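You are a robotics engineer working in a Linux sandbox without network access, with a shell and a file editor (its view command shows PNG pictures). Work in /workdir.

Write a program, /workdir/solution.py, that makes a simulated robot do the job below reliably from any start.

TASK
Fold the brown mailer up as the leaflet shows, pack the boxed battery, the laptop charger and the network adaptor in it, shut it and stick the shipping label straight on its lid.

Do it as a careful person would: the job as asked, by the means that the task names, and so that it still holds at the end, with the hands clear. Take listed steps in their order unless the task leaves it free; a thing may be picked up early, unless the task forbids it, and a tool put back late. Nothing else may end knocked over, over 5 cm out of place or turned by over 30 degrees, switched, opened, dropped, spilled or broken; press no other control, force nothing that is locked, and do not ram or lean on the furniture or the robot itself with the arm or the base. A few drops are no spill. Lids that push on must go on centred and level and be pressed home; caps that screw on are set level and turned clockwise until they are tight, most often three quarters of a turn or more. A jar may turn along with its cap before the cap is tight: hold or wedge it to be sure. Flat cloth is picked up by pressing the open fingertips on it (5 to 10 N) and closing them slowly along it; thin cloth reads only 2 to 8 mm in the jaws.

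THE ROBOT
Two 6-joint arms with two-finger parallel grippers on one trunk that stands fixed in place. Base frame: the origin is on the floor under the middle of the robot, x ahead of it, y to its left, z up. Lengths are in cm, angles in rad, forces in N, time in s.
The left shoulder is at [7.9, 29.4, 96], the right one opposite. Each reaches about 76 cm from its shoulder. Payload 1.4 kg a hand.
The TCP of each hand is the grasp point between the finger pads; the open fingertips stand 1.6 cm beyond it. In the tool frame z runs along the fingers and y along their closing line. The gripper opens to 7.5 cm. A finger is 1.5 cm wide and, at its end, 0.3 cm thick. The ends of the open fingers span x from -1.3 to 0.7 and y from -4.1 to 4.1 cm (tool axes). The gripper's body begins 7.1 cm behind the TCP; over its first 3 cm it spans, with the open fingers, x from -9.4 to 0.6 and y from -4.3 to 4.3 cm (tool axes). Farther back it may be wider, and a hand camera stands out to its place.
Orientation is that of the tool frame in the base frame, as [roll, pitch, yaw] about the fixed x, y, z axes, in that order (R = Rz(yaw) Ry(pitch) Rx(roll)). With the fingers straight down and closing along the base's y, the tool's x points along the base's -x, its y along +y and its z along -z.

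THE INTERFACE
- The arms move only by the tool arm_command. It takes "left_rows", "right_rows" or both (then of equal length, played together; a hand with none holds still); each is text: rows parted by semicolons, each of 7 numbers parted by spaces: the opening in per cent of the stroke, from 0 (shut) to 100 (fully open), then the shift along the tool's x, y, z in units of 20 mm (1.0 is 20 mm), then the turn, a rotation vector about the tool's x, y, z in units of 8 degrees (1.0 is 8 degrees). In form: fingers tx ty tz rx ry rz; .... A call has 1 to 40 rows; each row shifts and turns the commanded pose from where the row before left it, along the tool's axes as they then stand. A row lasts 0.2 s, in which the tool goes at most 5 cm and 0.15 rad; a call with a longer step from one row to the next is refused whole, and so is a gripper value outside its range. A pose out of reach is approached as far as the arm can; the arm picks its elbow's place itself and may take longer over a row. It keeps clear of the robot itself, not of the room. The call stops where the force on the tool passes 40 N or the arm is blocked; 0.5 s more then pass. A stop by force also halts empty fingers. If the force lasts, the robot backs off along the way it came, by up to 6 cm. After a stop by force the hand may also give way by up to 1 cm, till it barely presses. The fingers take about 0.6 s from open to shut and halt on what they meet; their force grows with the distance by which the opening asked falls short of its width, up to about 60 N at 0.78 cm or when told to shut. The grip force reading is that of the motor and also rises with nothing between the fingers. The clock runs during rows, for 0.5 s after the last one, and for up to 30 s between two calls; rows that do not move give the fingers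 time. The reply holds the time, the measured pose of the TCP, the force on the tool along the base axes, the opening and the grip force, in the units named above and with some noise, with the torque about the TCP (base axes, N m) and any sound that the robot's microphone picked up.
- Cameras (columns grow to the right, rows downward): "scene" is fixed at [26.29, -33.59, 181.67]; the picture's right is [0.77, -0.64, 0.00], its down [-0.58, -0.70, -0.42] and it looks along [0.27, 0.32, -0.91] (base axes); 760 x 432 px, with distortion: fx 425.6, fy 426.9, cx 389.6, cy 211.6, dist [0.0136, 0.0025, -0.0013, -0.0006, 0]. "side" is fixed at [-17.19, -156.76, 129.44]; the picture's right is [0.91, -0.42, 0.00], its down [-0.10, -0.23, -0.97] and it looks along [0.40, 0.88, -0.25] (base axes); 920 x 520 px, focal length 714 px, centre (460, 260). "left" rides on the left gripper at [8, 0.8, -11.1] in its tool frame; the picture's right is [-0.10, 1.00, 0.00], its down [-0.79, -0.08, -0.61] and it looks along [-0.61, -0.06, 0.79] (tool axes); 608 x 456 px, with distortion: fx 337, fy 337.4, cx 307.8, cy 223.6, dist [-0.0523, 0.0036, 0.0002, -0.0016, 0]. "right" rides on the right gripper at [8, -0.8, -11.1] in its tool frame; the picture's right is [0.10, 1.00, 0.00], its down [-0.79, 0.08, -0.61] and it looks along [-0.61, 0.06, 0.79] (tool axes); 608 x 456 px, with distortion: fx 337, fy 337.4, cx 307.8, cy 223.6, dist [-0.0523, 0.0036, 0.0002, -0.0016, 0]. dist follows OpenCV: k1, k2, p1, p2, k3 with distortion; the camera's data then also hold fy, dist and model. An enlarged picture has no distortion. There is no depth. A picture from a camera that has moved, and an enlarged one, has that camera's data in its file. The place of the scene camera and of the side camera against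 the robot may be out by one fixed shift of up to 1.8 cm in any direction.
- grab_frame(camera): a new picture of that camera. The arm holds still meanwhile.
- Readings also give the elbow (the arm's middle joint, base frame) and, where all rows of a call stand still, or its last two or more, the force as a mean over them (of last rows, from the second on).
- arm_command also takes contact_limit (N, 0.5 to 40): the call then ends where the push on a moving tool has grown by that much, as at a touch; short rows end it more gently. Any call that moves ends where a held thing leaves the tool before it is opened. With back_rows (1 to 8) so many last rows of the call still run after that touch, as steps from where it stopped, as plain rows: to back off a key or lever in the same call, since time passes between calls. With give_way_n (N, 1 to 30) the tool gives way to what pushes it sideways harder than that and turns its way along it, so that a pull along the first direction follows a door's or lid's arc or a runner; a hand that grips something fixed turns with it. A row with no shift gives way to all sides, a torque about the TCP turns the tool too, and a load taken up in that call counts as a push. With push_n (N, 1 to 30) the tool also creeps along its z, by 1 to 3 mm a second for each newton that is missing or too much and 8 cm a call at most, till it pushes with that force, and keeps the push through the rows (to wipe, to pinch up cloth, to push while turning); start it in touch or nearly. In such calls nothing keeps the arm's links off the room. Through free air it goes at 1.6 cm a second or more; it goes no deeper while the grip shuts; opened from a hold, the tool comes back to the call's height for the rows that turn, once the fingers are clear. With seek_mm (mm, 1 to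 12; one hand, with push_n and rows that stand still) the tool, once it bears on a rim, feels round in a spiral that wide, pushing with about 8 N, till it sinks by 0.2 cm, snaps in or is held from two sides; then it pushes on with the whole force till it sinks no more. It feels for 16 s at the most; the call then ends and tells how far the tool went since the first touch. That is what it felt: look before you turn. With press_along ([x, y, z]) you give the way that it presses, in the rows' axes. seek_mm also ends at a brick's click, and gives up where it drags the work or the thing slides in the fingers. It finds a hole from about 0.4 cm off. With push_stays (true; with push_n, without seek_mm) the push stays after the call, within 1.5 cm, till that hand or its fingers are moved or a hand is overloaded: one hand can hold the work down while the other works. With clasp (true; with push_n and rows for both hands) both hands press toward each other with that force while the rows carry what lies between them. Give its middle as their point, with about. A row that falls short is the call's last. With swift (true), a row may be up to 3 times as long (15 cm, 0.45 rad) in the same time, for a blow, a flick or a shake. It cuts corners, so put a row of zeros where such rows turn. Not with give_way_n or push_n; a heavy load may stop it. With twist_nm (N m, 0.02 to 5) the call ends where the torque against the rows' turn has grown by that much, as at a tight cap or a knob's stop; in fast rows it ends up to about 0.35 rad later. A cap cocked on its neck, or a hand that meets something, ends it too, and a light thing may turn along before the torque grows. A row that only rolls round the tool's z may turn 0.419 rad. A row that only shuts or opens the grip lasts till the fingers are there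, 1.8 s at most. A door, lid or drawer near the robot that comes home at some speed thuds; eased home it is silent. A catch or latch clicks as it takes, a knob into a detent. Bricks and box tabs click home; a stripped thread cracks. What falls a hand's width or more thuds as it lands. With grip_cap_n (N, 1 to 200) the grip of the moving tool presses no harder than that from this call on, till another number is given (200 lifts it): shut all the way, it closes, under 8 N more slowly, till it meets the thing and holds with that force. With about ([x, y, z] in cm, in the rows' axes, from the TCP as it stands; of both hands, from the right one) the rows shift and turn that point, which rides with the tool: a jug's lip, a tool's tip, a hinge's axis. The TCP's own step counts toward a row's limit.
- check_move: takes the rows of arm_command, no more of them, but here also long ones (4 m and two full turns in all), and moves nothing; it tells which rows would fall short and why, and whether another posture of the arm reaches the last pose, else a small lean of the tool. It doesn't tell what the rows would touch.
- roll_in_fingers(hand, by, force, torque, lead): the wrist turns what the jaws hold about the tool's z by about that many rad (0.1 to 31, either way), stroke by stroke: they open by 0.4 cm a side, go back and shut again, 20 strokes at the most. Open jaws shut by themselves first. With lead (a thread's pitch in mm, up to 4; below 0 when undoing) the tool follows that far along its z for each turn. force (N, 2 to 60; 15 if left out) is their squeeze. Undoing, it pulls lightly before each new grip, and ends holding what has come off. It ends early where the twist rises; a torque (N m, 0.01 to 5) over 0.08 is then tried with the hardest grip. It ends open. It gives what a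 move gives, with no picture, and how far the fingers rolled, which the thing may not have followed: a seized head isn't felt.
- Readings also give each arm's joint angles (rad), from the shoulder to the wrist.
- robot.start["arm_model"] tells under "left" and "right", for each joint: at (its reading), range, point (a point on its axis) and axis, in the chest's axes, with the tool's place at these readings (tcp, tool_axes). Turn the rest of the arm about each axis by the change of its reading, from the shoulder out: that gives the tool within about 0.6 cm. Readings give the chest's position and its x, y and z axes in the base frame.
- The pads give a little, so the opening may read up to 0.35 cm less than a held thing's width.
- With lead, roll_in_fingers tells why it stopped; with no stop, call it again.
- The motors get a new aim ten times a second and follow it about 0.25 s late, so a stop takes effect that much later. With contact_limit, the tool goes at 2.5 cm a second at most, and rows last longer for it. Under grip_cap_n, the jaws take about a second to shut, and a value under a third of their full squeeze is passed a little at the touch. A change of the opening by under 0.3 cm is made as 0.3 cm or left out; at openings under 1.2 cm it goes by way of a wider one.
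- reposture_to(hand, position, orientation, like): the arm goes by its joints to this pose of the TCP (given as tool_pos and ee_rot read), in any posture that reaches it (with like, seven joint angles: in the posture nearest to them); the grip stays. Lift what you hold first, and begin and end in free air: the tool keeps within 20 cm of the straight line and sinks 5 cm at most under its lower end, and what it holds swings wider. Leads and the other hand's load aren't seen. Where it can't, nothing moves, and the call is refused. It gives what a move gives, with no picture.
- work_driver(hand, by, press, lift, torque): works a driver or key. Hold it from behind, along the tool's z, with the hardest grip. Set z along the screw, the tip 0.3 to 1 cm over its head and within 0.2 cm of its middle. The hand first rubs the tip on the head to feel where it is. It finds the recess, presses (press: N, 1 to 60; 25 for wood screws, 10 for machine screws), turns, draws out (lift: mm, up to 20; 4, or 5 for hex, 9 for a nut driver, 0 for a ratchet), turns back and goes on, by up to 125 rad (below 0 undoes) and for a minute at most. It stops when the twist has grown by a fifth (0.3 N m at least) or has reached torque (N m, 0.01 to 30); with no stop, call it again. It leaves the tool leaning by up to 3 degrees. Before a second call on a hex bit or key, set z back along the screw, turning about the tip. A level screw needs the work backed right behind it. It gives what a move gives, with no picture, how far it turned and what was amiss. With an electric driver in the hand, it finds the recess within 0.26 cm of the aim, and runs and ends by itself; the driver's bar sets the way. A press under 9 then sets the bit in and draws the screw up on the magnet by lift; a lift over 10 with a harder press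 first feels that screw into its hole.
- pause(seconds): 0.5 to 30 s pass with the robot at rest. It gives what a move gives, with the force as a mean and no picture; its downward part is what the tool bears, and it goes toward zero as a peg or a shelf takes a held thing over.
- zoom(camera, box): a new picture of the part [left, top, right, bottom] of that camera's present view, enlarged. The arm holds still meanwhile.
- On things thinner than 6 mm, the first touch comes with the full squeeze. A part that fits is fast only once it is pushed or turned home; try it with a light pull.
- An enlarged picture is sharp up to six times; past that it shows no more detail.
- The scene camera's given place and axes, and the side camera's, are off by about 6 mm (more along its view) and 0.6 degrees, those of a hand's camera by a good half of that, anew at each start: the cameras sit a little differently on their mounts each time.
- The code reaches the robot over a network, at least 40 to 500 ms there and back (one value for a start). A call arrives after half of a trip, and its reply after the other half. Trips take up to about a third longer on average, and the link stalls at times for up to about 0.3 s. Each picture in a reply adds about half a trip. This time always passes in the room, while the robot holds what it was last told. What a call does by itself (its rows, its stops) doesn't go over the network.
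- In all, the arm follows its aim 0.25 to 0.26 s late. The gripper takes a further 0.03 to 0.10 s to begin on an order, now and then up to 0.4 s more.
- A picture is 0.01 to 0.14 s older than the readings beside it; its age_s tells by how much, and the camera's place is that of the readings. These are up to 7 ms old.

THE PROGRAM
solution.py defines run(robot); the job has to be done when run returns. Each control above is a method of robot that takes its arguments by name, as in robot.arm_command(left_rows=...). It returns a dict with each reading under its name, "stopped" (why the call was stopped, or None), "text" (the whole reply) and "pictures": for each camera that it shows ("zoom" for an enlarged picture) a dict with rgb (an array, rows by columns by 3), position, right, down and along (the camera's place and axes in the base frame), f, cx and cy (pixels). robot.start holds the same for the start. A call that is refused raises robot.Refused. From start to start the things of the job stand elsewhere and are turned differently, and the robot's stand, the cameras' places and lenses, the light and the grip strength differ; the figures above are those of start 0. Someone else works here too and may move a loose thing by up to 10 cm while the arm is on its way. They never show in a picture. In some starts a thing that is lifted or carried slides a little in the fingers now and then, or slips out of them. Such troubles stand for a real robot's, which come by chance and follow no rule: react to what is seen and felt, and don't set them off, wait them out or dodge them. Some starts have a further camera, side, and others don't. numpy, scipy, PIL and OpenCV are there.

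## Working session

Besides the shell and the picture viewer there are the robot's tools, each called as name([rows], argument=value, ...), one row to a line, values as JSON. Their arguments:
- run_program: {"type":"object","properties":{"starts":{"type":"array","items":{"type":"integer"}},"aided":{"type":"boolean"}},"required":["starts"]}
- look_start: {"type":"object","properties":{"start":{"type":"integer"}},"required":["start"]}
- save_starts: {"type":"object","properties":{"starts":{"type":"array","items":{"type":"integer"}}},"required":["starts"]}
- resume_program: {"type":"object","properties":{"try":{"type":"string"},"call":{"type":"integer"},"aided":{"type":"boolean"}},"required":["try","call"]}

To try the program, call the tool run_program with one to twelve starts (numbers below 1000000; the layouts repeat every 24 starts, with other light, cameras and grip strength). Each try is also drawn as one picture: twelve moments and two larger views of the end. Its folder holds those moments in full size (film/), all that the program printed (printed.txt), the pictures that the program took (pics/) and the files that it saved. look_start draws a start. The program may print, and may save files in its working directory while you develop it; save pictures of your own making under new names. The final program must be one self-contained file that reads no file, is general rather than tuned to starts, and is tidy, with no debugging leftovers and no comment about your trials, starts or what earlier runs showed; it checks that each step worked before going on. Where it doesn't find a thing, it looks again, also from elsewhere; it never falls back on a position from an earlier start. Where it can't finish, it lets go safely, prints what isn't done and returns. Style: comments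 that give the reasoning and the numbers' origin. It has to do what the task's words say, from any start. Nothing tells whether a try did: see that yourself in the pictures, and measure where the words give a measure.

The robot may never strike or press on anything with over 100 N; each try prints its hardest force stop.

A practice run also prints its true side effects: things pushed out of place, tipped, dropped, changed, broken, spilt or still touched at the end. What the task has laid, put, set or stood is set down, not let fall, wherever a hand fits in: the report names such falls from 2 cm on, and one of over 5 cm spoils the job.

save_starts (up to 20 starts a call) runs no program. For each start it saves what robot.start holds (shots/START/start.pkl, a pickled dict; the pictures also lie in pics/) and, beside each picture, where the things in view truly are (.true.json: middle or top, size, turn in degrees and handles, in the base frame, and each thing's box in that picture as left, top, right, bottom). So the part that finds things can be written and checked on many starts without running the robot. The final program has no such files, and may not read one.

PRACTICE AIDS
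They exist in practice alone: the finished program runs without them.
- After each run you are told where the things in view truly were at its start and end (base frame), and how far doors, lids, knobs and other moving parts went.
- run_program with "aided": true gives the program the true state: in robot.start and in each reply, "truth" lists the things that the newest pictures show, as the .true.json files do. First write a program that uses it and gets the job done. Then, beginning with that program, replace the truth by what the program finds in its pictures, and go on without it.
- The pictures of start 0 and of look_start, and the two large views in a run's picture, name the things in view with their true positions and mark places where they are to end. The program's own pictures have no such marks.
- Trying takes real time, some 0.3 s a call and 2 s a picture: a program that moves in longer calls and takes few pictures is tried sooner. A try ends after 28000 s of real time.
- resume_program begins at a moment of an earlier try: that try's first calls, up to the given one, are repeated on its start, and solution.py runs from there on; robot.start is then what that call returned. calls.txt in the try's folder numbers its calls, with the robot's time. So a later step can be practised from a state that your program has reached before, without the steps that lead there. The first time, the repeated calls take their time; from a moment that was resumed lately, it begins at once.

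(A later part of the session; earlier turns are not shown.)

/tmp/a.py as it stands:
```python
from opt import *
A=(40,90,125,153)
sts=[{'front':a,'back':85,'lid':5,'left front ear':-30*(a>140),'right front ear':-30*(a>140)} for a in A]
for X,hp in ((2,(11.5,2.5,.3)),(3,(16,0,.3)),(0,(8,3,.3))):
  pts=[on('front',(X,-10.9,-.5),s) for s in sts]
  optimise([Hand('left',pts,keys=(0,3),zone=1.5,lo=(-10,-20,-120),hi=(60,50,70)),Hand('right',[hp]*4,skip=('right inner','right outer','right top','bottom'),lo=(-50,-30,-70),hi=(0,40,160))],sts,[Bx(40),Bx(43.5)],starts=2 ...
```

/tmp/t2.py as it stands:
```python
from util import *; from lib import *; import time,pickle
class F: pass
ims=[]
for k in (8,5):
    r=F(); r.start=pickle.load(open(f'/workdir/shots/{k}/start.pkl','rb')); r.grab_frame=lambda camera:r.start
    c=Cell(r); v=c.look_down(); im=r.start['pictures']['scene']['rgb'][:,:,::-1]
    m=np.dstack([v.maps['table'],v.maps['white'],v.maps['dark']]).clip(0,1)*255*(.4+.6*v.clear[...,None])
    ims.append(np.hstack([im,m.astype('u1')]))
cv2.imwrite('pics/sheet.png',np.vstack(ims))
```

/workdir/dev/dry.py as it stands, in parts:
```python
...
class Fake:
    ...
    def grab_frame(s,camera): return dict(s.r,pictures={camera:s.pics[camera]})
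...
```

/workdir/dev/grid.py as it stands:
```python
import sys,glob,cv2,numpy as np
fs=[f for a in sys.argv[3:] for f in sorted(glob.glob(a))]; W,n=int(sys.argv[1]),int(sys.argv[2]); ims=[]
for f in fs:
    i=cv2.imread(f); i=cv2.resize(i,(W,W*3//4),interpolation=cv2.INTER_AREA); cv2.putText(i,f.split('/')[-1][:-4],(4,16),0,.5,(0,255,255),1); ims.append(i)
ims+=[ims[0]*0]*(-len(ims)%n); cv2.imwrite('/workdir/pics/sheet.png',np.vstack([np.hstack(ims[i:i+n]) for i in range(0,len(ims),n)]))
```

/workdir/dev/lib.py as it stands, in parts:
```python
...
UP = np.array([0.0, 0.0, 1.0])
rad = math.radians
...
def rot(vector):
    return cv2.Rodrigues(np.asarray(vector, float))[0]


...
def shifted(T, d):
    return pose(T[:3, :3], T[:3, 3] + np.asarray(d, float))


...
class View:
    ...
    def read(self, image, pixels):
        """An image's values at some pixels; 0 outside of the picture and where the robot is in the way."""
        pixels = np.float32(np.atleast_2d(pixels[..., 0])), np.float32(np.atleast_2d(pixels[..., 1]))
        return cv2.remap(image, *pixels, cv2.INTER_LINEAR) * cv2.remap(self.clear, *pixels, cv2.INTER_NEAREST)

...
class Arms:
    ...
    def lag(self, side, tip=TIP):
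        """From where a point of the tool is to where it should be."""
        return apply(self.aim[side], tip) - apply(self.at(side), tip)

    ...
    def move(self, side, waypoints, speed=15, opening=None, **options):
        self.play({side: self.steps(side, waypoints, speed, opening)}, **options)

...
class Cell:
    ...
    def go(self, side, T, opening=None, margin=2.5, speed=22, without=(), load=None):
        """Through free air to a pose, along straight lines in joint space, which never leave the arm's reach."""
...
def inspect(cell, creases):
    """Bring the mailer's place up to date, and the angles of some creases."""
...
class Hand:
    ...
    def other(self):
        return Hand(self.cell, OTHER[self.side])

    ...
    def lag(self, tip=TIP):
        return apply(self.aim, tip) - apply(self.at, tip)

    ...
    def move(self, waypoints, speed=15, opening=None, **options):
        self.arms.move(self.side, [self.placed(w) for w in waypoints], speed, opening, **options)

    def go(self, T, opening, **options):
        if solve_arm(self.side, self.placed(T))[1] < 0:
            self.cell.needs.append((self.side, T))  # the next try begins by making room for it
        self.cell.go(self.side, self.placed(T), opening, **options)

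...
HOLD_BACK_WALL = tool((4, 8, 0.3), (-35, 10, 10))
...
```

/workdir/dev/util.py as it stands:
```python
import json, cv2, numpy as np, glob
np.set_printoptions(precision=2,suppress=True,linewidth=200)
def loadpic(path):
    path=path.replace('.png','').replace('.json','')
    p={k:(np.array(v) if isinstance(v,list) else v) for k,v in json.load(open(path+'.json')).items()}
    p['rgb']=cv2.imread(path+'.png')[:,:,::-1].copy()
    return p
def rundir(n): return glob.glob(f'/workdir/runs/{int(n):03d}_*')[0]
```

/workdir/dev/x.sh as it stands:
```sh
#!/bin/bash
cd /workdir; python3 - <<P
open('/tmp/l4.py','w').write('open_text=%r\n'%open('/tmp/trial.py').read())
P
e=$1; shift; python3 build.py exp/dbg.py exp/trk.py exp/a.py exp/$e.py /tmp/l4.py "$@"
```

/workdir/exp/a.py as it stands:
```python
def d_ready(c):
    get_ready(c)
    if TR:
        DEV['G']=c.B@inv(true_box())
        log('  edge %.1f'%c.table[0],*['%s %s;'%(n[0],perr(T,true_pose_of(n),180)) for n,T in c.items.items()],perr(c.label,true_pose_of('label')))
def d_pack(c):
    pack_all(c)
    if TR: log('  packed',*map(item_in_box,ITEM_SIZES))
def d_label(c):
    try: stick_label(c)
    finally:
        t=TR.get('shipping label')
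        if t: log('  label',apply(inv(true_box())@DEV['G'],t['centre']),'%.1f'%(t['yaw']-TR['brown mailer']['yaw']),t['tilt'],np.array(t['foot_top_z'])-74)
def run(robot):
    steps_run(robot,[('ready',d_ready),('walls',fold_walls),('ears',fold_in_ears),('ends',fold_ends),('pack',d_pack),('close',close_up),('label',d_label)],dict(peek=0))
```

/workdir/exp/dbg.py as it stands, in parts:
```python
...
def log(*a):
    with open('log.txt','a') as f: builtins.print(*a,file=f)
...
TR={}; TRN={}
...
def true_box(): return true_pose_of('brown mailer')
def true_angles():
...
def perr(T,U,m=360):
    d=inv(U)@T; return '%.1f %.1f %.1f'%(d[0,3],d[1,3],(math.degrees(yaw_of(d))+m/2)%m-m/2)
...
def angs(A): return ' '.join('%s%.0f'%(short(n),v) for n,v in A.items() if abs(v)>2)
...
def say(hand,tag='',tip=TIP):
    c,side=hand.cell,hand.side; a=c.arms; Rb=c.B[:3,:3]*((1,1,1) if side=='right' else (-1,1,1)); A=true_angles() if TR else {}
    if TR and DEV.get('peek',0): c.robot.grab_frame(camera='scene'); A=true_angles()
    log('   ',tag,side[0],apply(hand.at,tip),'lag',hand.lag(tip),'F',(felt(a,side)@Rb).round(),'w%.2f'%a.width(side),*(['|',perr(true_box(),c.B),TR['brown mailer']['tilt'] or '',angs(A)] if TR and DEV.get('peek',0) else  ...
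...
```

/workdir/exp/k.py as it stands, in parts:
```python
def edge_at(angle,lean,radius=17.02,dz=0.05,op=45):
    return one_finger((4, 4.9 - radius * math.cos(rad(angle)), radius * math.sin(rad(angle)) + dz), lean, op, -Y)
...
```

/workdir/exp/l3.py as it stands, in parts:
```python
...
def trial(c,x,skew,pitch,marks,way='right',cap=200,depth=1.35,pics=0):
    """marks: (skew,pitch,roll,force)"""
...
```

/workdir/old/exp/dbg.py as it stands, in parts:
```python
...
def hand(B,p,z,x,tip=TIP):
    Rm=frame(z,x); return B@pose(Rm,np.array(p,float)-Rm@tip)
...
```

resume_program(try="123_start1", call=111, aided=true)

```text
start 1: the program ran to its end; ended at 243 s after 23 calls; force stops 0; side effects: sp box back is still touched; picture: runs/126_start1/film.png
truly, at the start (base frame, cm): brown mailer middle [47.5, -4.1, 74.1], turned -110.0 degrees; boxed battery middle [57.1, 28.3, 74.8], turned 23.0 degrees; brown mailer inside top [47.9, -4.3, 74.3], turned -110.0 degrees; laptop charger middle [47.9, 43.0, 75.1], turned 1.0 degrees; network adaptor middle [30.8, -29.4, 74.8], turned 145.0 degrees; shipping label middle [55.2, -39.1, 81.5], turned -70.0 degrees; brown mailer right front ear middle [35.4, -12.6, 74.1], turned to -0.0 degrees (shut 90.0, open 0.0); brown mailer left front ear middle [43.8, 10.2, 74.1], turned to -0.0 degrees (shut 90.0, open 0.0); brown mailer right wall top middle [41.3, -21.0, 74.1], turned to 0.0 degrees (shut 90.0, open 0.0); brown mailer right outer wall middle [42.6, -17.3, 74.1], turned to -0.0 degrees (shut 90.0, open 0.0); brown mailer right inner wall middle [39.9, -24.6, 74.1], turned to 0.0 degrees (shut 90.0, open 0.0); brown mailer front wall middle [39.5, -1.2, 74.1], turned to -0.0 degrees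 (shut 90.0, open 0.0); brown mailer left outer wall middle [52.3, 9.0, 74.1], turned to -0.0 degrees (shut 90.0, open 0.0); brown mailer right back ear middle [51.2, -18.4, 74.1], turned to 0.0 degrees (shut 90.0, open 0.0); brown mailer left wall top middle [53.7, 12.8, 74.1], turned to 0.0 degrees (shut 90.0, open 0.0); brown mailer left inner wall middle [55.1, 16.4, 74.1], turned to 0.0 degrees (shut 90.0, open 0.0)
truly, at the end (base frame, cm): brown mailer middle [42.2, 1.0, 74.2], turned -92.0 degrees; boxed battery middle [56.5, 33.0, 74.8], turned 45.0 degrees; brown mailer inside top [42.6, 0.9, 74.3], turned -92.0 degrees; laptop charger middle [47.2, 45.1, 75.1], turned 0.0 degrees; network adaptor middle [30.8, -29.4, 74.8], turned 145.0 degrees; shipping label middle [55.2, -39.1, 81.5], turned -70.0 degrees; brown mailer back wall middle [50.8, 0.6, 74.1], turned to 0.2 degrees (shut 90.0, open 0.0); brown mailer left back ear middle [51.1, 12.8, 74.2], turned to 0.1 degrees (shut 90.0, open 0.0); brown mailer lid middle [59.2, 0.3, 74.2], turned to 0.0 degrees (shut 90.0, open 0.0); brown mailer left lid wing middle [59.5, 12.2, 74.2], turned to 0.1 degrees (shut 90.0, open 0.0); brown mailer left outer wall middle [42.8, 14.9, 74.2], turned to 0.1 degrees (shut 90.0, open 0.0); brown mailer left wall top middle [42.9, 18.9, 74.2], turned to -0.0 degrees (shut 90.0, open 0.0); brown mailer front wall middle [33.7, 1.3, 74.2], turned to -0.2 degrees (shut 90.0, open 0.0); brown mailer right back ear middle [50.2, -11.5, 74.2], turned to 0.0 degrees (shut 90.0, open 0.0); brown mailer tuck flap middle [67.2, 0.0, 74.2], turned to 0.0 degrees (shut 90.0, open 0.0); brown mailer left front ear middle [34.3, 13.4, 74.2], turned to -0.0 degrees (shut 90.0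, open 0.0)
truly, parts that move: brown mailer right front ear turns from 90 (shut) to 0 (open) degrees: -0 at the start, -0 to -0 on the way, -0 at the end; brown mailer left front ear turns from 90 (shut) to 0 (open) degrees: -0 at the start, -0 to -0 on the way, -0 at the end; brown mailer right wall top turns from 90 (shut) to 0 (open) degrees: 0 at the start, 0 to 0 on the way, -0 at the end; brown mailer right outer wall turns from 90 (shut) to 0 (open) degrees: -0 at the start, -0 to 1.5 on the way, 0 at the end; brown mailer right inner wall turns from 90 (shut) to 0 (open) degrees: 0 at the start, 0 to 0 on the way, 0 at the end; brown mailer front wall turns from 90 (shut) to 0 (open) degrees: -0 at the start, -0.2 to 4.8 on the way, -0.2 at the end; brown mailer left outer wall turns from 90 (shut) to 0 (open) degrees: -0 at the start, -0 to 1.7 on the way, 0.1 at the end; brown mailer right back ear turns from 90 (shut) to 0 (open) degrees: 0 at the start, 0 to 0 on the way, 0 at the end
```

```bash
cd /workdir; cut -c1-140 runs/126_start1/log.txt; ls runs/126_start1/pics/*.png; python3 dev/grid.py 400 4 $(ls runs/126_start1/pics/*zoom*.png | head -8)
```

```text
trial (-6, 16, 90) 6
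[345.2 190.2]
    l z0.20 r [  4.3 -12.1   0.1] lag [-0.3  0.4  0.4] F [ 0.  0. -7.] w3.38
    e z0.20 r [  4.5 -10.6   0.3] lag [-0.5  0.1  0.2] F [-0.  7. -3.] w3.46
    a3 z0.80 r [  4.4 -10.6   1.3] lag [-0.4  0.1  0.1] F [-0.  6.  2.] w3.45
    a6 z1.40 r [  4.5 -10.5   2.2] lag [-0.4  0.   0.1] F [-0.  6.  2.] w3.45
    a9 z2.20 r [  4.5 -10.3   3.2] lag [-0.4  0.   0. ] F [-1.  6.  1.] w3.46
    a9 z2.20 r [  4.5 -10.3   3.2] lag [-0.4  0.   0. ] F [-1.  6.  1.] w3.46
    a12 z2.60 r [  4.5 -10.2   3.8] lag [-0.4  0.1  0.3] F [-0.  6.  2.] w3.46
    a15 z0.20 r [ 4.2 -8.7  4.9] lag [-0.2 -1.2 -0. ] F [-0.  3.  3.] w3.40
  see 133 
== k2 n134 t243 p10 cpu1 42.7 0.6 -92 
runs/126_start1/pics/144_right.png
runs/126_start1/pics/147_zoom.png
runs/126_start1/pics/150_zoom.png
runs/126_start1/pics/152_zoom.png
runs/126_start1/pics/154_zoom.png
runs/126_start1/pics/156_zoom.png
runs/126_start1/pics/158_zoom.png
runs/126_start1/pics/160_zoom.png
runs/126_start1/pics/162_zoom.png
runs/126_start1/pics/166_zoom.png
```

View /workdir/pics/sheet.png

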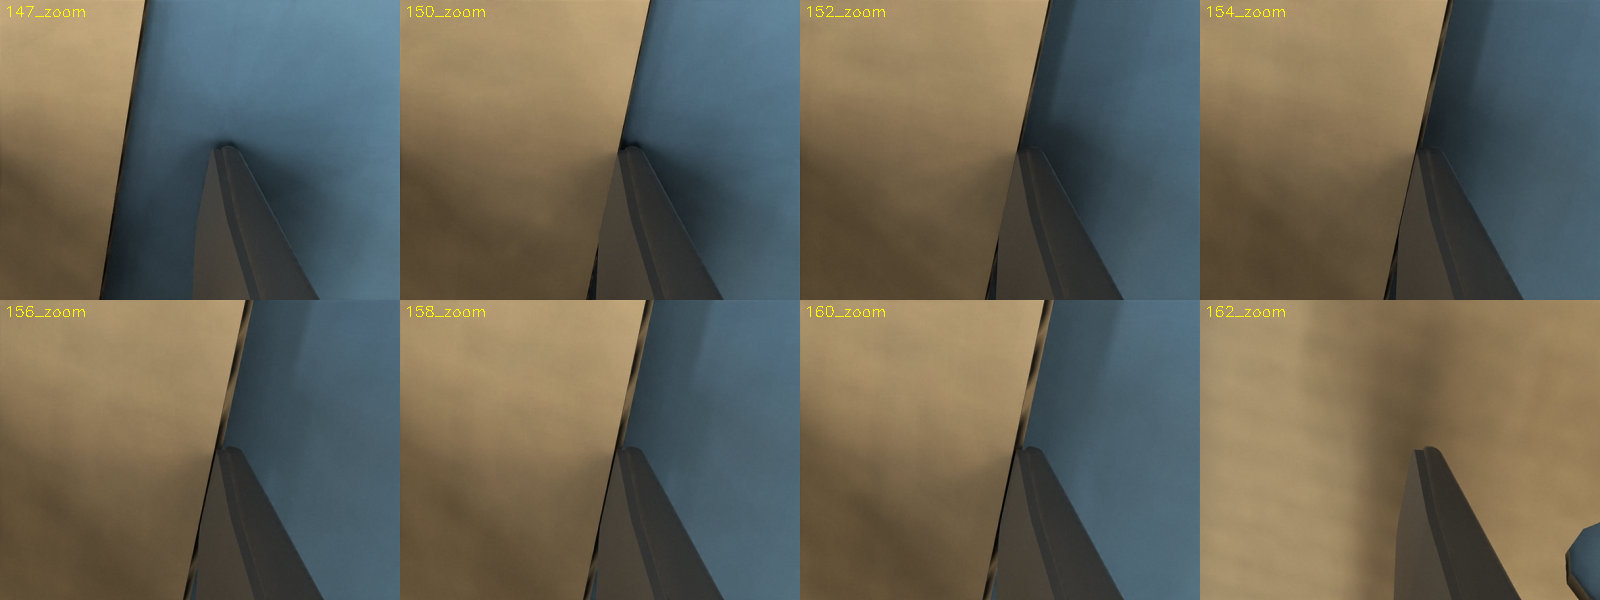

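```bash
cd /workdir; cat > /tmp/trial.py <<'E'
def t2(hand,lean,F,dl=0,fz=2,angles=(3,6,9,12,15,18,21)):
    c=hand.cell; log('trial',lean,F,dl,fz); before=edge_at(0,lean,18.2)
    hand.go(shifted(before, UP * 3), 45, margin=1.5); hand.move([before, (before, -8 * UP), (before, -8 * UP)], 4)
    E=edge_at(0,lean); hand.move([(E,(0,2,-7)),(E,(0,7,-6)),(E,(0,7,-3))],3); say(hand,'e')
    for a in angles:
        l=np.array(lean)-(0,dl*a,0)
        hand.move([(edge_at(a,l),rot(-X*rad(a))@(0,np.interp(a,(3,12),(6,F)),fz))],12)
        if a>8: say(hand,'a%d'%a)
        if hand.lag()[1]<-1.6: break
    hand.move([edge_at(a,lean,19),edge_at(3,lean,19.5),shifted(before,(0,-1.5,3))],6)
    inspect(c,[])
hand.other.move([(HOLD_BACK_WALL,(0,-4,-26))]*2)
t2(hand,(-6,16,90),6,1); t2(hand,(-6,16,90),9); t2(hand,(-6,8,90),9,0.5); t2(hand,(-6,16,90),12); t2(hand,(-6,16,90),4)
E
dev/x.sh k 123.1:held
```

```text
resume 123_start1 call 111
```

resume_program(try="123_start1", call=111, aided=true)

```text
start 1: the program ran to its end; ended at 334 s after 65 calls; force stops 0; side effects: sp box back is still touched; picture: runs/127_start1/film.png
truly, at the start (base frame, cm): brown mailer middle [47.5, -4.1, 74.1], turned -110.0 degrees; boxed battery middle [57.1, 28.3, 74.8], turned 23.0 degrees; brown mailer inside top [47.9, -4.3, 74.3], turned -110.0 degrees; laptop charger middle [47.9, 43.0, 75.1], turned 1.0 degrees; network adaptor middle [30.8, -29.4, 74.8], turned 145.0 degrees; shipping label middle [55.2, -39.1, 81.5], turned -70.0 degrees; brown mailer right front ear middle [35.4, -12.6, 74.1], turned to -0.0 degrees (shut 90.0, open 0.0); brown mailer left front ear middle [43.8, 10.2, 74.1], turned to -0.0 degrees (shut 90.0, open 0.0); brown mailer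 right wall top middle [41.3, -21.0, 74.1], turned to 0.0 degrees (shut 90.0, open 0.0); brown mailer right outer wall middle [42.6, -17.3, 74.1], turned to -0.0 degrees (shut 90.0, open 0.0); brown mailer right inner wall middle [39.9, -24.6, 74.1], turned to 0.0 degrees (shut 90.0, open 0.0); brown mailer front wall middle [39.5, -1.2, 74.1], turned to -0.0 degrees (shut 90.0, open 0.0); brown mailer left outer wall middle [52.3, 9.0, 74.1], turned to -0.0 degrees (shut 90.0, open 0.0); brown mailer right back ear middle [51.2, -18.4, 74.1], turned to 0.0 degrees (shut 90.0, open 0.0); brown mailer left wall top middle [53.7, 12.8, 74.1], turned to 0.0 degrees (shut 90.0, open 0.0); brown mailer left inner wall middle [55.1, 16.4, 74.1], turned to 0.0 degrees (shut 90.0, open 0.0)
truly, at the end (base frame, cm): brown mailer middle [42.2, 0.9, 74.3], turned -92.0 degrees; boxed battery middle [56.5, 33.0, 74.8], turned 45.0 degrees; brown mailer inside top [42.6, 0.9, 74.4], turned -92.0 degrees; laptop charger middle [47.2, 45.1, 75.1], turned 0.0 degrees; network adaptor middle [30.8, -29.4, 74.8], turned 145.0 degrees; shipping label middle [55.2, -39.1, 81.5], turned -70.0 degrees; brown mailer back wall middle [50.7, 0.6, 74.1], turned to 1.6 degrees (shut 90.0, open 0.0); brown mailer left back ear middle [50.9, 12.8, 74.2], turned to 0.1 degrees (shut 90.0, open 0.0); brown mailer lid middle [59.1, 0.4, 74.2], turned to 0.0 degrees (shut 90.0, open 0.0); brown mailer left lid wing middle [59.4, 12.2, 74.2], turned to 0.1 degrees (shut 90.0, open 0.0); brown mailer left outer wall middle [42.6, 14.9, 74.3], turned to 0.2 degrees (shut 90.0, open 0.0); brown mailer left wall top middle [42.7, 18.9, 74.3], turned to -0.0 degrees (shut 90.0, open 0.0); brown mailer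 tuck flap middle [67.1, 0.1, 74.2], turned to 0.0 degrees (shut 90.0, open 0.0); brown mailer front wall middle [33.7, 1.2, 74.5], turned to -0.1 degrees (shut 90.0, open 0.0); brown mailer right back ear middle [50.2, -11.5, 74.2], turned to 0.0 degrees (shut 90.0, open 0.0); brown mailer left front ear middle [34.2, 13.3, 74.5], turned to 0.0 degrees (shut 90.0, open 0.0)
truly, parts that move: brown mailer right front ear turns from 90 (shut) to 0 (open) degrees: -0 at the start, -0 to -0 on the way, 0 at the end; brown mailer left front ear turns from 90 (shut) to 0 (open) degrees: -0 at the start, -0 to -0 on the way, 0 at the end; brown mailer right wall top turns from 90 (shut) to 0 (open) degrees: 0 at the start, 0 to 0 on the way, 0 at the end; brown mailer right outer wall turns from 90 (shut) to 0 (open) degrees: -0 at the start, -0 to 2.8 on the way, 0.1 at the end; brown mailer right inner wall turns from 90 (shut) to 0 (open) degrees: 0 at the start, 0 to 0 on the way, 0 at the end; brown mailer front wall turns from 90 (shut) to 0 (open) degrees: -0 at the start, -1 to 9.5 on the way, -0.1 at the end; brown mailer left outer wall turns from 90 (shut) to 0 (open) degrees: -0 at the start, -0 to 3.2 on the way, 0.2 at the end; brown mailer right back ear turns from 90 (shut) to 0 (open) degrees: 0 at the start, 0 to 0 on the way, 0 at the end
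```

```bash
cd /workdir; cut -c1-140 runs/127_start1/log.txt
```

```text
trial (-6, 16, 90) 6 1 2
    e r [  4.5 -10.6   0.3] lag [-0.5  0.1  0.2] F [-0.  7. -2.] w3.46
    a9 r [  4.5 -10.3   2.9] lag [-0.5  0.  -0. ] F [-1.  6.  1.] w3.46
    a12 r [  4.5 -10.1   3.9] lag [-0.5 -0.  -0.1] F [-1.  6. -0.] w3.46
    a15 r [ 3.5 -7.3  5.3] lag [ 0.5 -2.6 -0.8] F [-0.  3. -1.] w3.40
  see 123 
trial (-6, 16, 90) 9 0 2
    e r [  4.8 -10.6   0.3] lag [-0.7  0.1  0.2] F [-1.  7. -2.] w3.46
    a9 r [  4.8 -10.3   3. ] lag [-0.7  0.   0.2] F [-1.  8.  2.] w3.48
    a12 r [  4.7 -10.1   3.8] lag [-0.7 -0.   0.3] F [-1.  9.  1.] w3.48
    a15 r [ 4.8 -9.9  4.5] lag [-0.7  0.   0.4] F [-1.  8.  1.] w3.48
    a18 r [ 4.8 -9.7  5.4] lag [-0.7  0.1  0.4] F [-1.  8.  1.] w3.46
    a21 r [ 4.2 -6.9  7.2] lag [-0.2 -2.4 -0.5] F [-1.  4.  1.] w3.40
  see 136 
trial (-6, 8, 90) 9 0.5 2
    e r [  4.5 -10.6   0.1] lag [-0.5  0.1  0.2] F [-0.  7. -2.] w3.46
    a9 r [  4.5 -10.2   2.6] lag [-0.5 -0.   0.2] F [-1.  8.  2.] w3.48
    a12 r [  4.6 -10.1   3.3] lag [-0.6  0.   0.4] F [-1.  9.  2.] w3.49
    a15 r [ 4.6 -9.8  4.2] lag [-0.6 -0.   0.3] F [-1.  9.  1.] w3.48
    a18 r [ 4.6 -9.5  5.2] lag [-0.6 -0.1  0.1] F [-1.  9. -1.] w3.48
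    a21 r [ 4.6 -9.1  6.2] lag [-0.6 -0.2 -0.1] F [-1.  9. -2.] w3.48
  see 149 
trial (-6, 16, 90) 12 0 2
    e r [  4.5 -10.7   0.3] lag [-0.4  0.2  0.2] F [-0.  7. -3.] w3.45
    a9 r [  4.5 -10.2   3.1] lag [-0.5 -0.1  0. ] F [-1. 10.  0.] w3.48
    a12 r [  4.5 -10.    3.9] lag [-0.5 -0.1  0.1] F [-1. 11.  0.] w3.50
    a15 r [ 4.6 -9.8  4.9] lag [-0.5 -0.1  0. ] F [-1. 12. -1.] w3.49
    a18 r [ 4.5 -9.6  5.5] lag [-0.5 -0.1  0.3] F [-0. 11. -0.] w3.50
    a21 r [ 4.5 -9.3  6.3] lag [-0.5 -0.1  0.3] F [-0. 11. -1.] w3.49
  see 162 
trial (-6, 16, 90) 4 0 2
    e r [  4.5 -10.6   0.3] lag [-0.5  0.1  0.2] F [-0.  7. -2.] w3.45
    a9 r [  4.4 -10.4   3. ] lag [-0.4  0.1  0.1] F [-1.  5.  2.] w3.44
    a12 r [  4.4 -10.3   3.8] lag [-0.4  0.2  0.2] F [-0.  4.  2.] w3.43
    a15 r [  4.4 -10.    4.8] lag [-0.4  0.1  0.1] F [-0.  4.  1.] w3.44
    a18 r [ 4.4 -9.8  5.5] lag [-0.4  0.1  0.2] F [-0.  4.  1.] w3.43
    a21 r [ 4.4 -9.5  6.3] lag [-0.4  0.1  0.3] F [-0.  4.  1.] w3.44
  see 175 tilt 2 
== k2 n176 t334 p5 cpu4 42.7 0.5 -92 
```

```bash
cd /workdir; cat > /tmp/trial.py <<'E'
def t2(hand,lean,F,dl=0,fz=2):
    c=hand.cell; log('trial',lean,F,dl,fz); before=edge_at(0,lean,18.2)
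    hand.go(shifted(before, UP * 3), 45, margin=1.5); hand.move([before, (before, -8 * UP), (before, -8 * UP)], 4)
    E=edge_at(0,lean); hand.move([(E,(0,2,-7)),(E,(0,7,-6)),(E,(0,7,-3))],3); say(hand,'e')
    for angles in ((3,9,15),(21,27),(33,39,45,45)):
        hand.move([(edge_at(a,np.array(lean)-(0,dl*a,0)),rot(-X*rad(a))@(0,np.interp(a,(3,12,30,45),(6,F,F,F-2)),fz)) for a in angles],12); a=angles[-1]
        say(hand,'a%d'%a)
        if hand.lag()[1]<-1.6: break
    hand.move([edge_at(a,lean,17),edge_at(a/2,lean,18.5),edge_at(14,lean,19),shifted(before,(0,-1.5,5))],6)
    c.robot.grab_frame(camera='scene'); log(angs(true_angles()),TR['brown mailer']['tilt'],perr(true_box(),c.B))
    return a==45
hand.other.move([(HOLD_BACK_WALL,(0,-4,-22))]*2)
t2(hand,(-6,12,92),11,0.3) or t2(hand,(-6,12,92),11,0.3)
E
dev/x.sh k 123.1:held
```

```text
resume 123_start1 call 111
```

resume_program(try="123_start1", call=111, aided=true)

```text
start 1: the program ran to its end; ended at 248 s after 17 calls; force stops 0; side effects: sp box back is still touched; picture: runs/128_start1/film.png
truly, at the start (base frame, cm): brown mailer middle [47.5, -4.1, 74.1], turned -110.0 degrees; boxed battery middle [57.1, 28.3, 74.8], turned 23.0 degrees; brown mailer inside top [47.9, -4.3, 74.3], turned -110.0 degrees; laptop charger middle [47.9, 43.0, 75.1], turned 1.0 degrees; network adaptor middle [30.8, -29.4, 74.8], turned 145.0 degrees; shipping label middle [55.2, -39.1, 81.5], turned -70.0 degrees; brown mailer right front ear middle [35.4, -12.6, 74.1], turned to -0.0 degrees (shut 90.0, open 0.0); brown mailer left front ear middle [43.8, 10.2, 74.1], turned to -0.0 degrees (shut 90.0, open 0.0); brown mailer right wall top middle [41.3, -21.0, 74.1], turned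 to 0.0 degrees (shut 90.0, open 0.0); brown mailer right outer wall middle [42.6, -17.3, 74.1], turned to -0.0 degrees (shut 90.0, open 0.0); brown mailer right inner wall middle [39.9, -24.6, 74.1], turned to 0.0 degrees (shut 90.0, open 0.0); brown mailer front wall middle [39.5, -1.2, 74.1], turned to -0.0 degrees (shut 90.0, open 0.0); brown mailer left outer wall middle [52.3, 9.0, 74.1], turned to -0.0 degrees (shut 90.0, open 0.0); brown mailer right back ear middle [51.2, -18.4, 74.1], turned to 0.0 degrees (shut 90.0, open 0.0); brown mailer left wall top middle [53.7, 12.8, 74.1], turned to 0.0 degrees (shut 90.0, open 0.0); brown mailer left inner wall middle [55.1, 16.4, 74.1], turned to 0.0 degrees (shut 90.0, open 0.0)
truly, at the end (base frame, cm): brown mailer middle [42.5, 0.8, 75.3], turned -91.0 degrees; boxed battery middle [56.5, 33.0, 74.8], turned 45.0 degrees; brown mailer inside top [42.9, 0.8, 75.3], turned -91.0 degrees; laptop charger middle [47.2, 45.1, 75.1], turned 0.0 degrees; network adaptor middle [30.8, -29.4, 74.8], turned 145.0 degrees; shipping label middle [55.2, -39.1, 81.5], turned -70.0 degrees; brown mailer back wall middle [50.9, 0.6, 74.1], turned to 13.5 degrees (shut 90.0, open 0.0); brown mailer left back ear middle [51.0, 12.7, 74.2], turned to 0.1 degrees (shut 90.0, open 0.0); brown mailer front wall middle [34.2, 1.0, 77.3], turned to 0.7 degrees (shut 90.0, open 0.0); brown mailer lid middle [59.3, 0.4, 74.2], turned to 0.1 degrees (shut 90.0, open 0.0); brown mailer right front ear middle [34.0, -11.2, 77.3], turned to -0.0 degrees (shut 90.0, open 0.0); brown mailer left lid wing middle [59.4, 12.3, 74.2], turned to 0.1 degrees (shut 90.0, open 0.0); brown mailer left outer wall middle [42.8, 14.8, 75.5], turned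 to 2.8 degrees (shut 90.0, open 0.0); brown mailer left wall top middle [42.9, 18.7, 75.7], turned to -0.1 degrees (shut 90.0, open 0.0); brown mailer left front ear middle [34.6, 13.1, 77.3], turned to -1.3 degrees (shut 90.0, open 0.0); brown mailer right back ear middle [50.4, -11.6, 74.2], turned to 0.0 degrees (shut 90.0, open 0.0)
truly, parts that move: brown mailer right front ear turns from 90 (shut) to 0 (open) degrees: -0 at the start, -0 to -0 on the way, -0 at the end; brown mailer left front ear turns from 90 (shut) to 0 (open) degrees: -0 at the start, -4.8 to -0 on the way, -1.3 at the end; brown mailer right wall top turns from 90 (shut) to 0 (open) degrees: 0 at the start, 0 to 0 on the way, 0 at the end; brown mailer right outer wall turns from 90 (shut) to 0 (open) degrees: -0 at the start, -0 to 2.7 on the way, 2.7 at the end; brown mailer right inner wall turns from 90 (shut) to 0 (open) degrees: 0 at the start, 0 to 0 on the way, 0 at the end; brown mailer front wall turns from 90 (shut) to 0 (open) degrees: -0 at the start, -0.4 to 10.1 on the way, 0.7 at the end; brown mailer left outer wall turns from 90 (shut) to 0 (open) degrees: -0 at the start, -0 to 4.9 on the way, 2.8 at the end; brown mailer right back ear turns from 90 (shut) to 0 (open) degrees: 0 at the start, 0 to 0 on the way, 0 at the end
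```

```bash
cd /workdir; cut -c1-140 runs/128_start1/log.txt
```

```text
trial (-6, 12, 92) 11 0.3 2
    e r [  4.3 -10.6   0.2] lag [-0.4  0.1  0.2] F [-0.  7. -2.] w3.46
    a15 r [ 4.5 -9.6  4.4] lag [-0.5 -0.2  0.3] F [-1. 10.  1.] w3.50
    a27 r [ 3.8 -5.4  8.1] lag [ 0.1 -3.2 -0.2] F [-0.  5. -0.] w3.40
 1 0.3 -0.3 0.0
trial (-6, 12, 92) 11 0.3 2
    e r [  4.3 -10.4   0.4] lag [-0.4 -0.1  0. ] F [-0.  7. -3.] w3.46
    a15 r [ 4.4 -9.5  4.5] lag [-0.4 -0.3  0.2] F [-1. 10.  0.] w3.50
    a27 r [ 4.4 -8.2  7.7] lag [-0.4 -0.4  0.2] F [-1. 10. -2.] w3.49
    a45 r [ 4.1 -4.4 11.8] lag [-0.2 -1.   0.3] F [-0.  6. -3.] w3.45
b14 lo3 ro3 14 0.3 -0.0 1.0
== k2 n128 t248 p2 cpu0 42.6 0.6 -92 
```

```bash
cd /workdir; python3 - <<'E'
s=open('/tmp/trial.py').read()
s=s.replace("(3,12,30,45),(6,F,F,F-2)","(3,9,30,45),(min(F+1,6),F,F,F)").replace("((3,9,15),(21,27),(33,39,45,45))","((3,9,15),(21,),(27,),(33,39,45,45))")
s=s.replace("t2(hand,(-6,12,92),11,0.3) or t2(hand,(-6,12,92),11,0.3)","t2(hand,(-6,16,90),4) or t2(hand,(-6,16,90),3) or t2(hand,(-6,30,96),4) or t2(hand,(-6,16,90),5) or t2(hand,(-6,16,90),4)")
open('/tmp/trial.py','w').write(s)
E
dev/x.sh k 123.1:held
```

```text
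resume 123_start1 call 111
```

resume_program(try="123_start1", call=111, aided=true)

```text
start 1: the program ran to its end; ended at 275 s after 32 calls; force stops 0; side effects: sp box back is still touched; picture: runs/129_start1/film.png
truly, at the start (base frame, cm): brown mailer middle [47.5, -4.1, 74.1], turned -110.0 degrees; boxed battery middle [57.1, 28.3, 74.8], turned 23.0 degrees; brown mailer inside top [47.9, -4.3, 74.3], turned -110.0 degrees; laptop charger middle [47.9, 43.0, 75.1], turned 1.0 degrees; network adaptor middle [30.8, -29.4, 74.8], turned 145.0 degrees; shipping label middle [55.2, -39.1, 81.5], turned -70.0 degrees; brown mailer right front ear middle [35.4, -12.6, 74.1], turned to -0.0 degrees (shut 90.0, open 0.0); brown mailer left front ear middle [43.8, 10.2, 74.1], turned to -0.0 degrees (shut 90.0, open 0.0); brown mailer right wall top middle [41.3, -21.0, 74.1], turned to 0.0 degrees (shut 90.0, open 0.0); brown mailer right outer wall middle [42.6, -17.3, 74.1], turned to -0.0 degrees (shut 90.0, open 0.0); brown mailer right inner wall middle [39.9, -24.6, 74.1], turned to 0.0 degrees (shut 90.0, open 0.0); brown mailer front wall middle [39.5, -1.2, 74.1], turned to -0.0 degrees (shut 90.0, open 0.0); brown mailer left outer wall middle [52.3, 9.0, 74.1], turned to -0.0 degrees (shut 90.0, open 0.0); brown mailer right back ear middle [51.2, -18.4, 74.1], turned to 0.0 degrees (shut 90.0, open 0.0); brown mailer left wall top middle [53.7, 12.8, 74.1], turned to 0.0 degrees (shut 90.0, open 0.0); brown mailer left inner wall middle [55.1, 16.4, 74.1], turned to 0.0 degrees (shut 90.0, open 0.0)
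truly, at the end (base frame, cm): brown mailer middle [42.2, 0.9, 74.2], turned -92.0 degrees; boxed battery middle [56.5, 33.0, 74.8], turned 45.0 degrees; brown mailer inside top [42.6, 0.9, 74.3], turned -92.0 degrees; laptop charger middle [47.2, 45.1, 75.1], turned 0.0 degrees; network adaptor middle [30.8, -29.4, 74.8], turned 145.0 degrees; shipping label middle [55.2, -39.1, 81.5], turned -70.0 degrees; brown mailer back wall middle [50.8, 0.6, 74.1], turned to 0.0 degrees (shut 90.0, open 0.0); brown mailer left back ear middle [51.0, 12.8, 74.2], turned to 0.1 degrees (shut 90.0, open 0.0); brown mailer front wall middle [33.7, 1.2, 74.2], turned to 0.7 degrees (shut 90.0, open 0.0); brown mailer lid middle [59.2, 0.3, 74.1], turned to 0.0 degrees (shut 90.0, open 0.0); brown mailer left lid wing middle [59.4, 12.2, 74.2], turned to 0.1 degrees (shut 90.0, open 0.0); brown mailer right front ear middle [33.4, -10.9, 74.2], turned to -0.0 degrees (shut 90.0, open 0.0); brown mailer left outer wall middle [42.7, 14.9, 74.2], turned to 0.2 degrees (shut 90.0, open 0.0); brown mailer left wall top middle [42.9, 18.9, 74.2], turned to -0.0 degrees (shut 90.0, open 0.0); brown mailer right back ear middle [50.2, -11.5, 74.2], turned to 0.0 degrees (shut 90.0, open 0.0); brown mailer tuck flap middle [67.2, 0.1, 74.2], turned to 0.0 degrees (shut 90.0, open 0.0)
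truly, parts that move: brown mailer right front ear turns from 90 (shut) to 0 (open) degrees: -0 at the start, -0 to -0 on the way, -0 at the end; brown mailer left front ear turns from 90 (shut) to 0 (open) degrees: -0 at the start, -0 to -0 on the way, -0 at the end; brown mailer right wall top turns from 90 (shut) to 0 (open) degrees: 0 at the start, 0 to 0 on the way, 0 at the end; brown mailer right outer wall turns from 90 (shut) to 0 (open) degrees: -0 at the start, -0 to 0.4 on the way, 0.2 at the end; brown mailer right inner wall turns from 90 (shut) to 0 (open) degrees: 0 at the start, 0 to 0 on the way, 0 at the end; brown mailer front wall turns from 90 (shut) to 0 (open) degrees: -0 at the start, -0.1 to 1.2 on the way, 0.7 at the end; brown mailer left outer wall turns from 90 (shut) to 0 (open) degrees: -0 at the start, -0 to 0.5 on the way, 0.2 at the end; brown mailer right back ear turns from 90 (shut) to 0 (open) degrees: 0 at the start, 0 to 0 on the way, 0 at the end
```

```bash
cd /workdir; cut -c1-140 runs/129_start1/log.txt
```

```text
trial (-6, 16, 90) 4 0 2
    e r [  4.6 -10.6   0.5] lag [-0.6  0.1  0. ] F [-1.  7. -3.] w3.46
    a15 r [ 3.7 -8.2  5.7] lag [ 0.3 -1.7 -0.8] F [-0.  2.  0.] w3.40
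 0 0.2 -0.4 0.0
trial (-6, 16, 90) 3 0 2
    e r [  4.6 -10.6   0.4] lag [-0.6  0.1  0.1] F [-0.  7. -3.] w3.46
    a15 r [ 3.  -8.1  5.9] lag [ 1.  -1.8 -1. ] F [1. 1. 0.] w3.40
 0 0.2 -0.4 0.0
trial (-6, 30, 96) 4 0 2
    e r [  4.4 -10.9   0.8] lag [-0.5  0.2  0.1] F [-0.  8. -4.] w3.45
    a15 r [ 3.1 -8.4  6.3] lag [ 0.8 -1.7 -1. ] F [1. 0. 2.] w3.40
 0 0.2 -0.4 0.0
trial (-6, 16, 90) 5 0 2
    e r [  4.5 -10.6   0.4] lag [-0.5  0.1  0.2] F [-0.  7. -2.] w3.46
    a15 r [ 3.7 -8.   5.5] lag [ 0.3 -1.9 -0.6] F [-0.  2.  1.] w3.40
 0 0.3 -0.4 0.0
trial (-6, 16, 90) 4 0 2
    e r [  4.3 -10.6   0.4] lag [-0.3  0.1  0.1] F [-0.  7. -2.] w3.46
    a15 r [ 3.2 -7.6  6. ] lag [ 0.9 -2.4 -1.1] F [0. 0. 1.] w3.40
 0 0.3 -0.4 0.0
== k2 n143 t275 p5 cpu1 42.6 0.6 -92 
```

```bash
cd /workdir; cat dev/t2.py dev/trk_eval.py dev/insdata.py; cat dev/py; dev/py dev/t2.py '122_start3/ins_0377'
```

```text
import sys
from insdata import *
ims=[]
for f in files(*sys.argv[1:]):
    d=load(f); B,A=track(d['V'],d['B0'],d['A0'],d['creases']); print(f,{n:(round(A[n]),round(d['A'].get(n,-99))) for n in CREASES})
    for v in d['V']:
        im=draw(v,mailer_parts(B,A),(255,0,0),draw(v,mailer_parts(d['B'],{**d['A0'],**d['A']}))); im[v.clear==0]//=2
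        c=v.project(apply(B,(0,4,8))); r=v.scale(B[:3,3])*20; M=np.array([[800/(2*r*4/3),0,0],[0,800/(2*r*4/3),0]]); M[:,2]=(400,300)-c*M[0,0]
        ims.append(cv2.warpAffine(im,M,(800,600),flags=cv2.INTER_LINEAR))
sheet(ims,520,3)
import sys,time,os
from insdata import *; import lib
from multiprocessing import Pool
def sh(n): return ''.join(w[0] for w in n.split())+('l' if n=='flap' else '')
def one(f):
    d=load(f); t=time.process_time(); A0=dict(d['A0']); cr=d['creases']
    if os.environ.get('WRONG'):
        if not cr: return None
        for n in cr: A0[n]=0. if A0[n]>30 else 60.
    B,A=track(d['V'],d['B0'],A0,cr); e=inv(d['B'])@B; e=np.array([e[0,3],e[1,3],math.degrees(yaw_of(e))])
    fresh=[n for n in CREASES if n in d['A'] and (d['age'][n]<14 or n in('front','back'))]
    bad=['%s%s %.0f/%.0f(%.0f)'%('*'*(n in cr),sh(n),A[n],d['A'][n],A0[n]) for n in fresh if abs(A[n]-d['A'][n])>(7 if n in cr else 9)]
    parts=mailer_parts(B,A); ag=[v.agreement(parts,'brown',.5) for v in d['V']]
    return f,e,[(n,A[n]-d['A'][n]) for n in cr if n in fresh],'%s %d %s %s | ag %d %.2f | %.1fs'%(f[14:-4].replace('_start','.').replace('/ins',''),len(d['V']),e.round(1),' '.join(bad),ag[0][0],ag[0][1],time.process_time()-t),bool(bad) or abs(e[:2]).max()>.7 or abs(e[2])>2 or ag[0][1]<.6
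if __name__=='__main__':
    R=[r for r in Pool(2).map(one,files(*sys.argv[1:])) if r]
    for r in R:
        if r[4]: print(r[3])
    E=np.array([r[1] for r in R]); print(len(R),'rms',np.sqrt((E**2).mean(0)),'mean',E.mean(0))
    D={}
    for r in R:
        for n,x in r[2]: D.setdefault(n.split()[-1],[]).append(x)
    print(*['%s %.1f±%.1f'%(k,np.median(v),np.percentile(np.abs(v),80)) for k,v in D.items()])
from util import *; from lib import *; import pickle,glob
def view_of(v):
    p=dict(v['pic']); p['rgb']=cv2.imdecode(p['rgb'],1); w=View(p); w.rgb=p['rgb']; w.T=v['T']; w.cam=v['cam']
    w.clear=np.unpackbits(v['clear'])[:w.bright.size].reshape(w.bright.shape).astype(np.float32); return w
def files(*pats): return [f for a in pats for f in sorted(glob.glob('/workdir/runs/%s.pkl'%a))]
def load(f):
    d=pickle.load(open(f,'rb')); d['V']=[view_of(v) for v in d.get('views',[d.get('view')])]; return d
def draw(view,parts,col=(0,255,0),im=None):
    im=view.rgb.copy() if im is None else im
    for slab,T in parts: cv2.polylines(im,[np.int32(view.project(apply(T,np.column_stack([slab.outline,np.zeros(len(slab.outline))])))*16)],True,col,1,cv2.LINE_AA,4)
    return im
def sheet(ims,W=520,n=3):
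    ims=[cv2.resize(i,(W,W*3//4),interpolation=cv2.INTER_AREA) for i in ims]; ims+=[ims[0]*0]*(-len(ims)%n)
    cv2.imwrite('/workdir/pics/sheet.png',np.vstack([np.hstack(ims[i:i+n]) for i in range(0,len(ims),n)])[...,::-1])
#!/bin/bash
OMP_NUM_THREADS=1 OPENBLAS_NUM_THREADS=1 PYTHONPATH=/workdir/dev:$PYTHONPATH exec python3 "$@"
/workdir/runs/122_start3/ins_0377.pkl {'front': (89, 88), 'back': (82, 88), 'lid': (-3, 1), 'flap': (0, -1), 'left front ear': (90, 89), 'right front ear': (85, 90), 'left back ear': (90, 89), 'right back ear': (85, 85), 'left outer': (87, 90), 'right outer': (46, 43), 'left top': (10, 91), 'right top': (1, 1), 'left inner': (10, 88), 'right inner': (1, 1), 'left wing': (0, 1), 'right wing': (-1, 0)}
```

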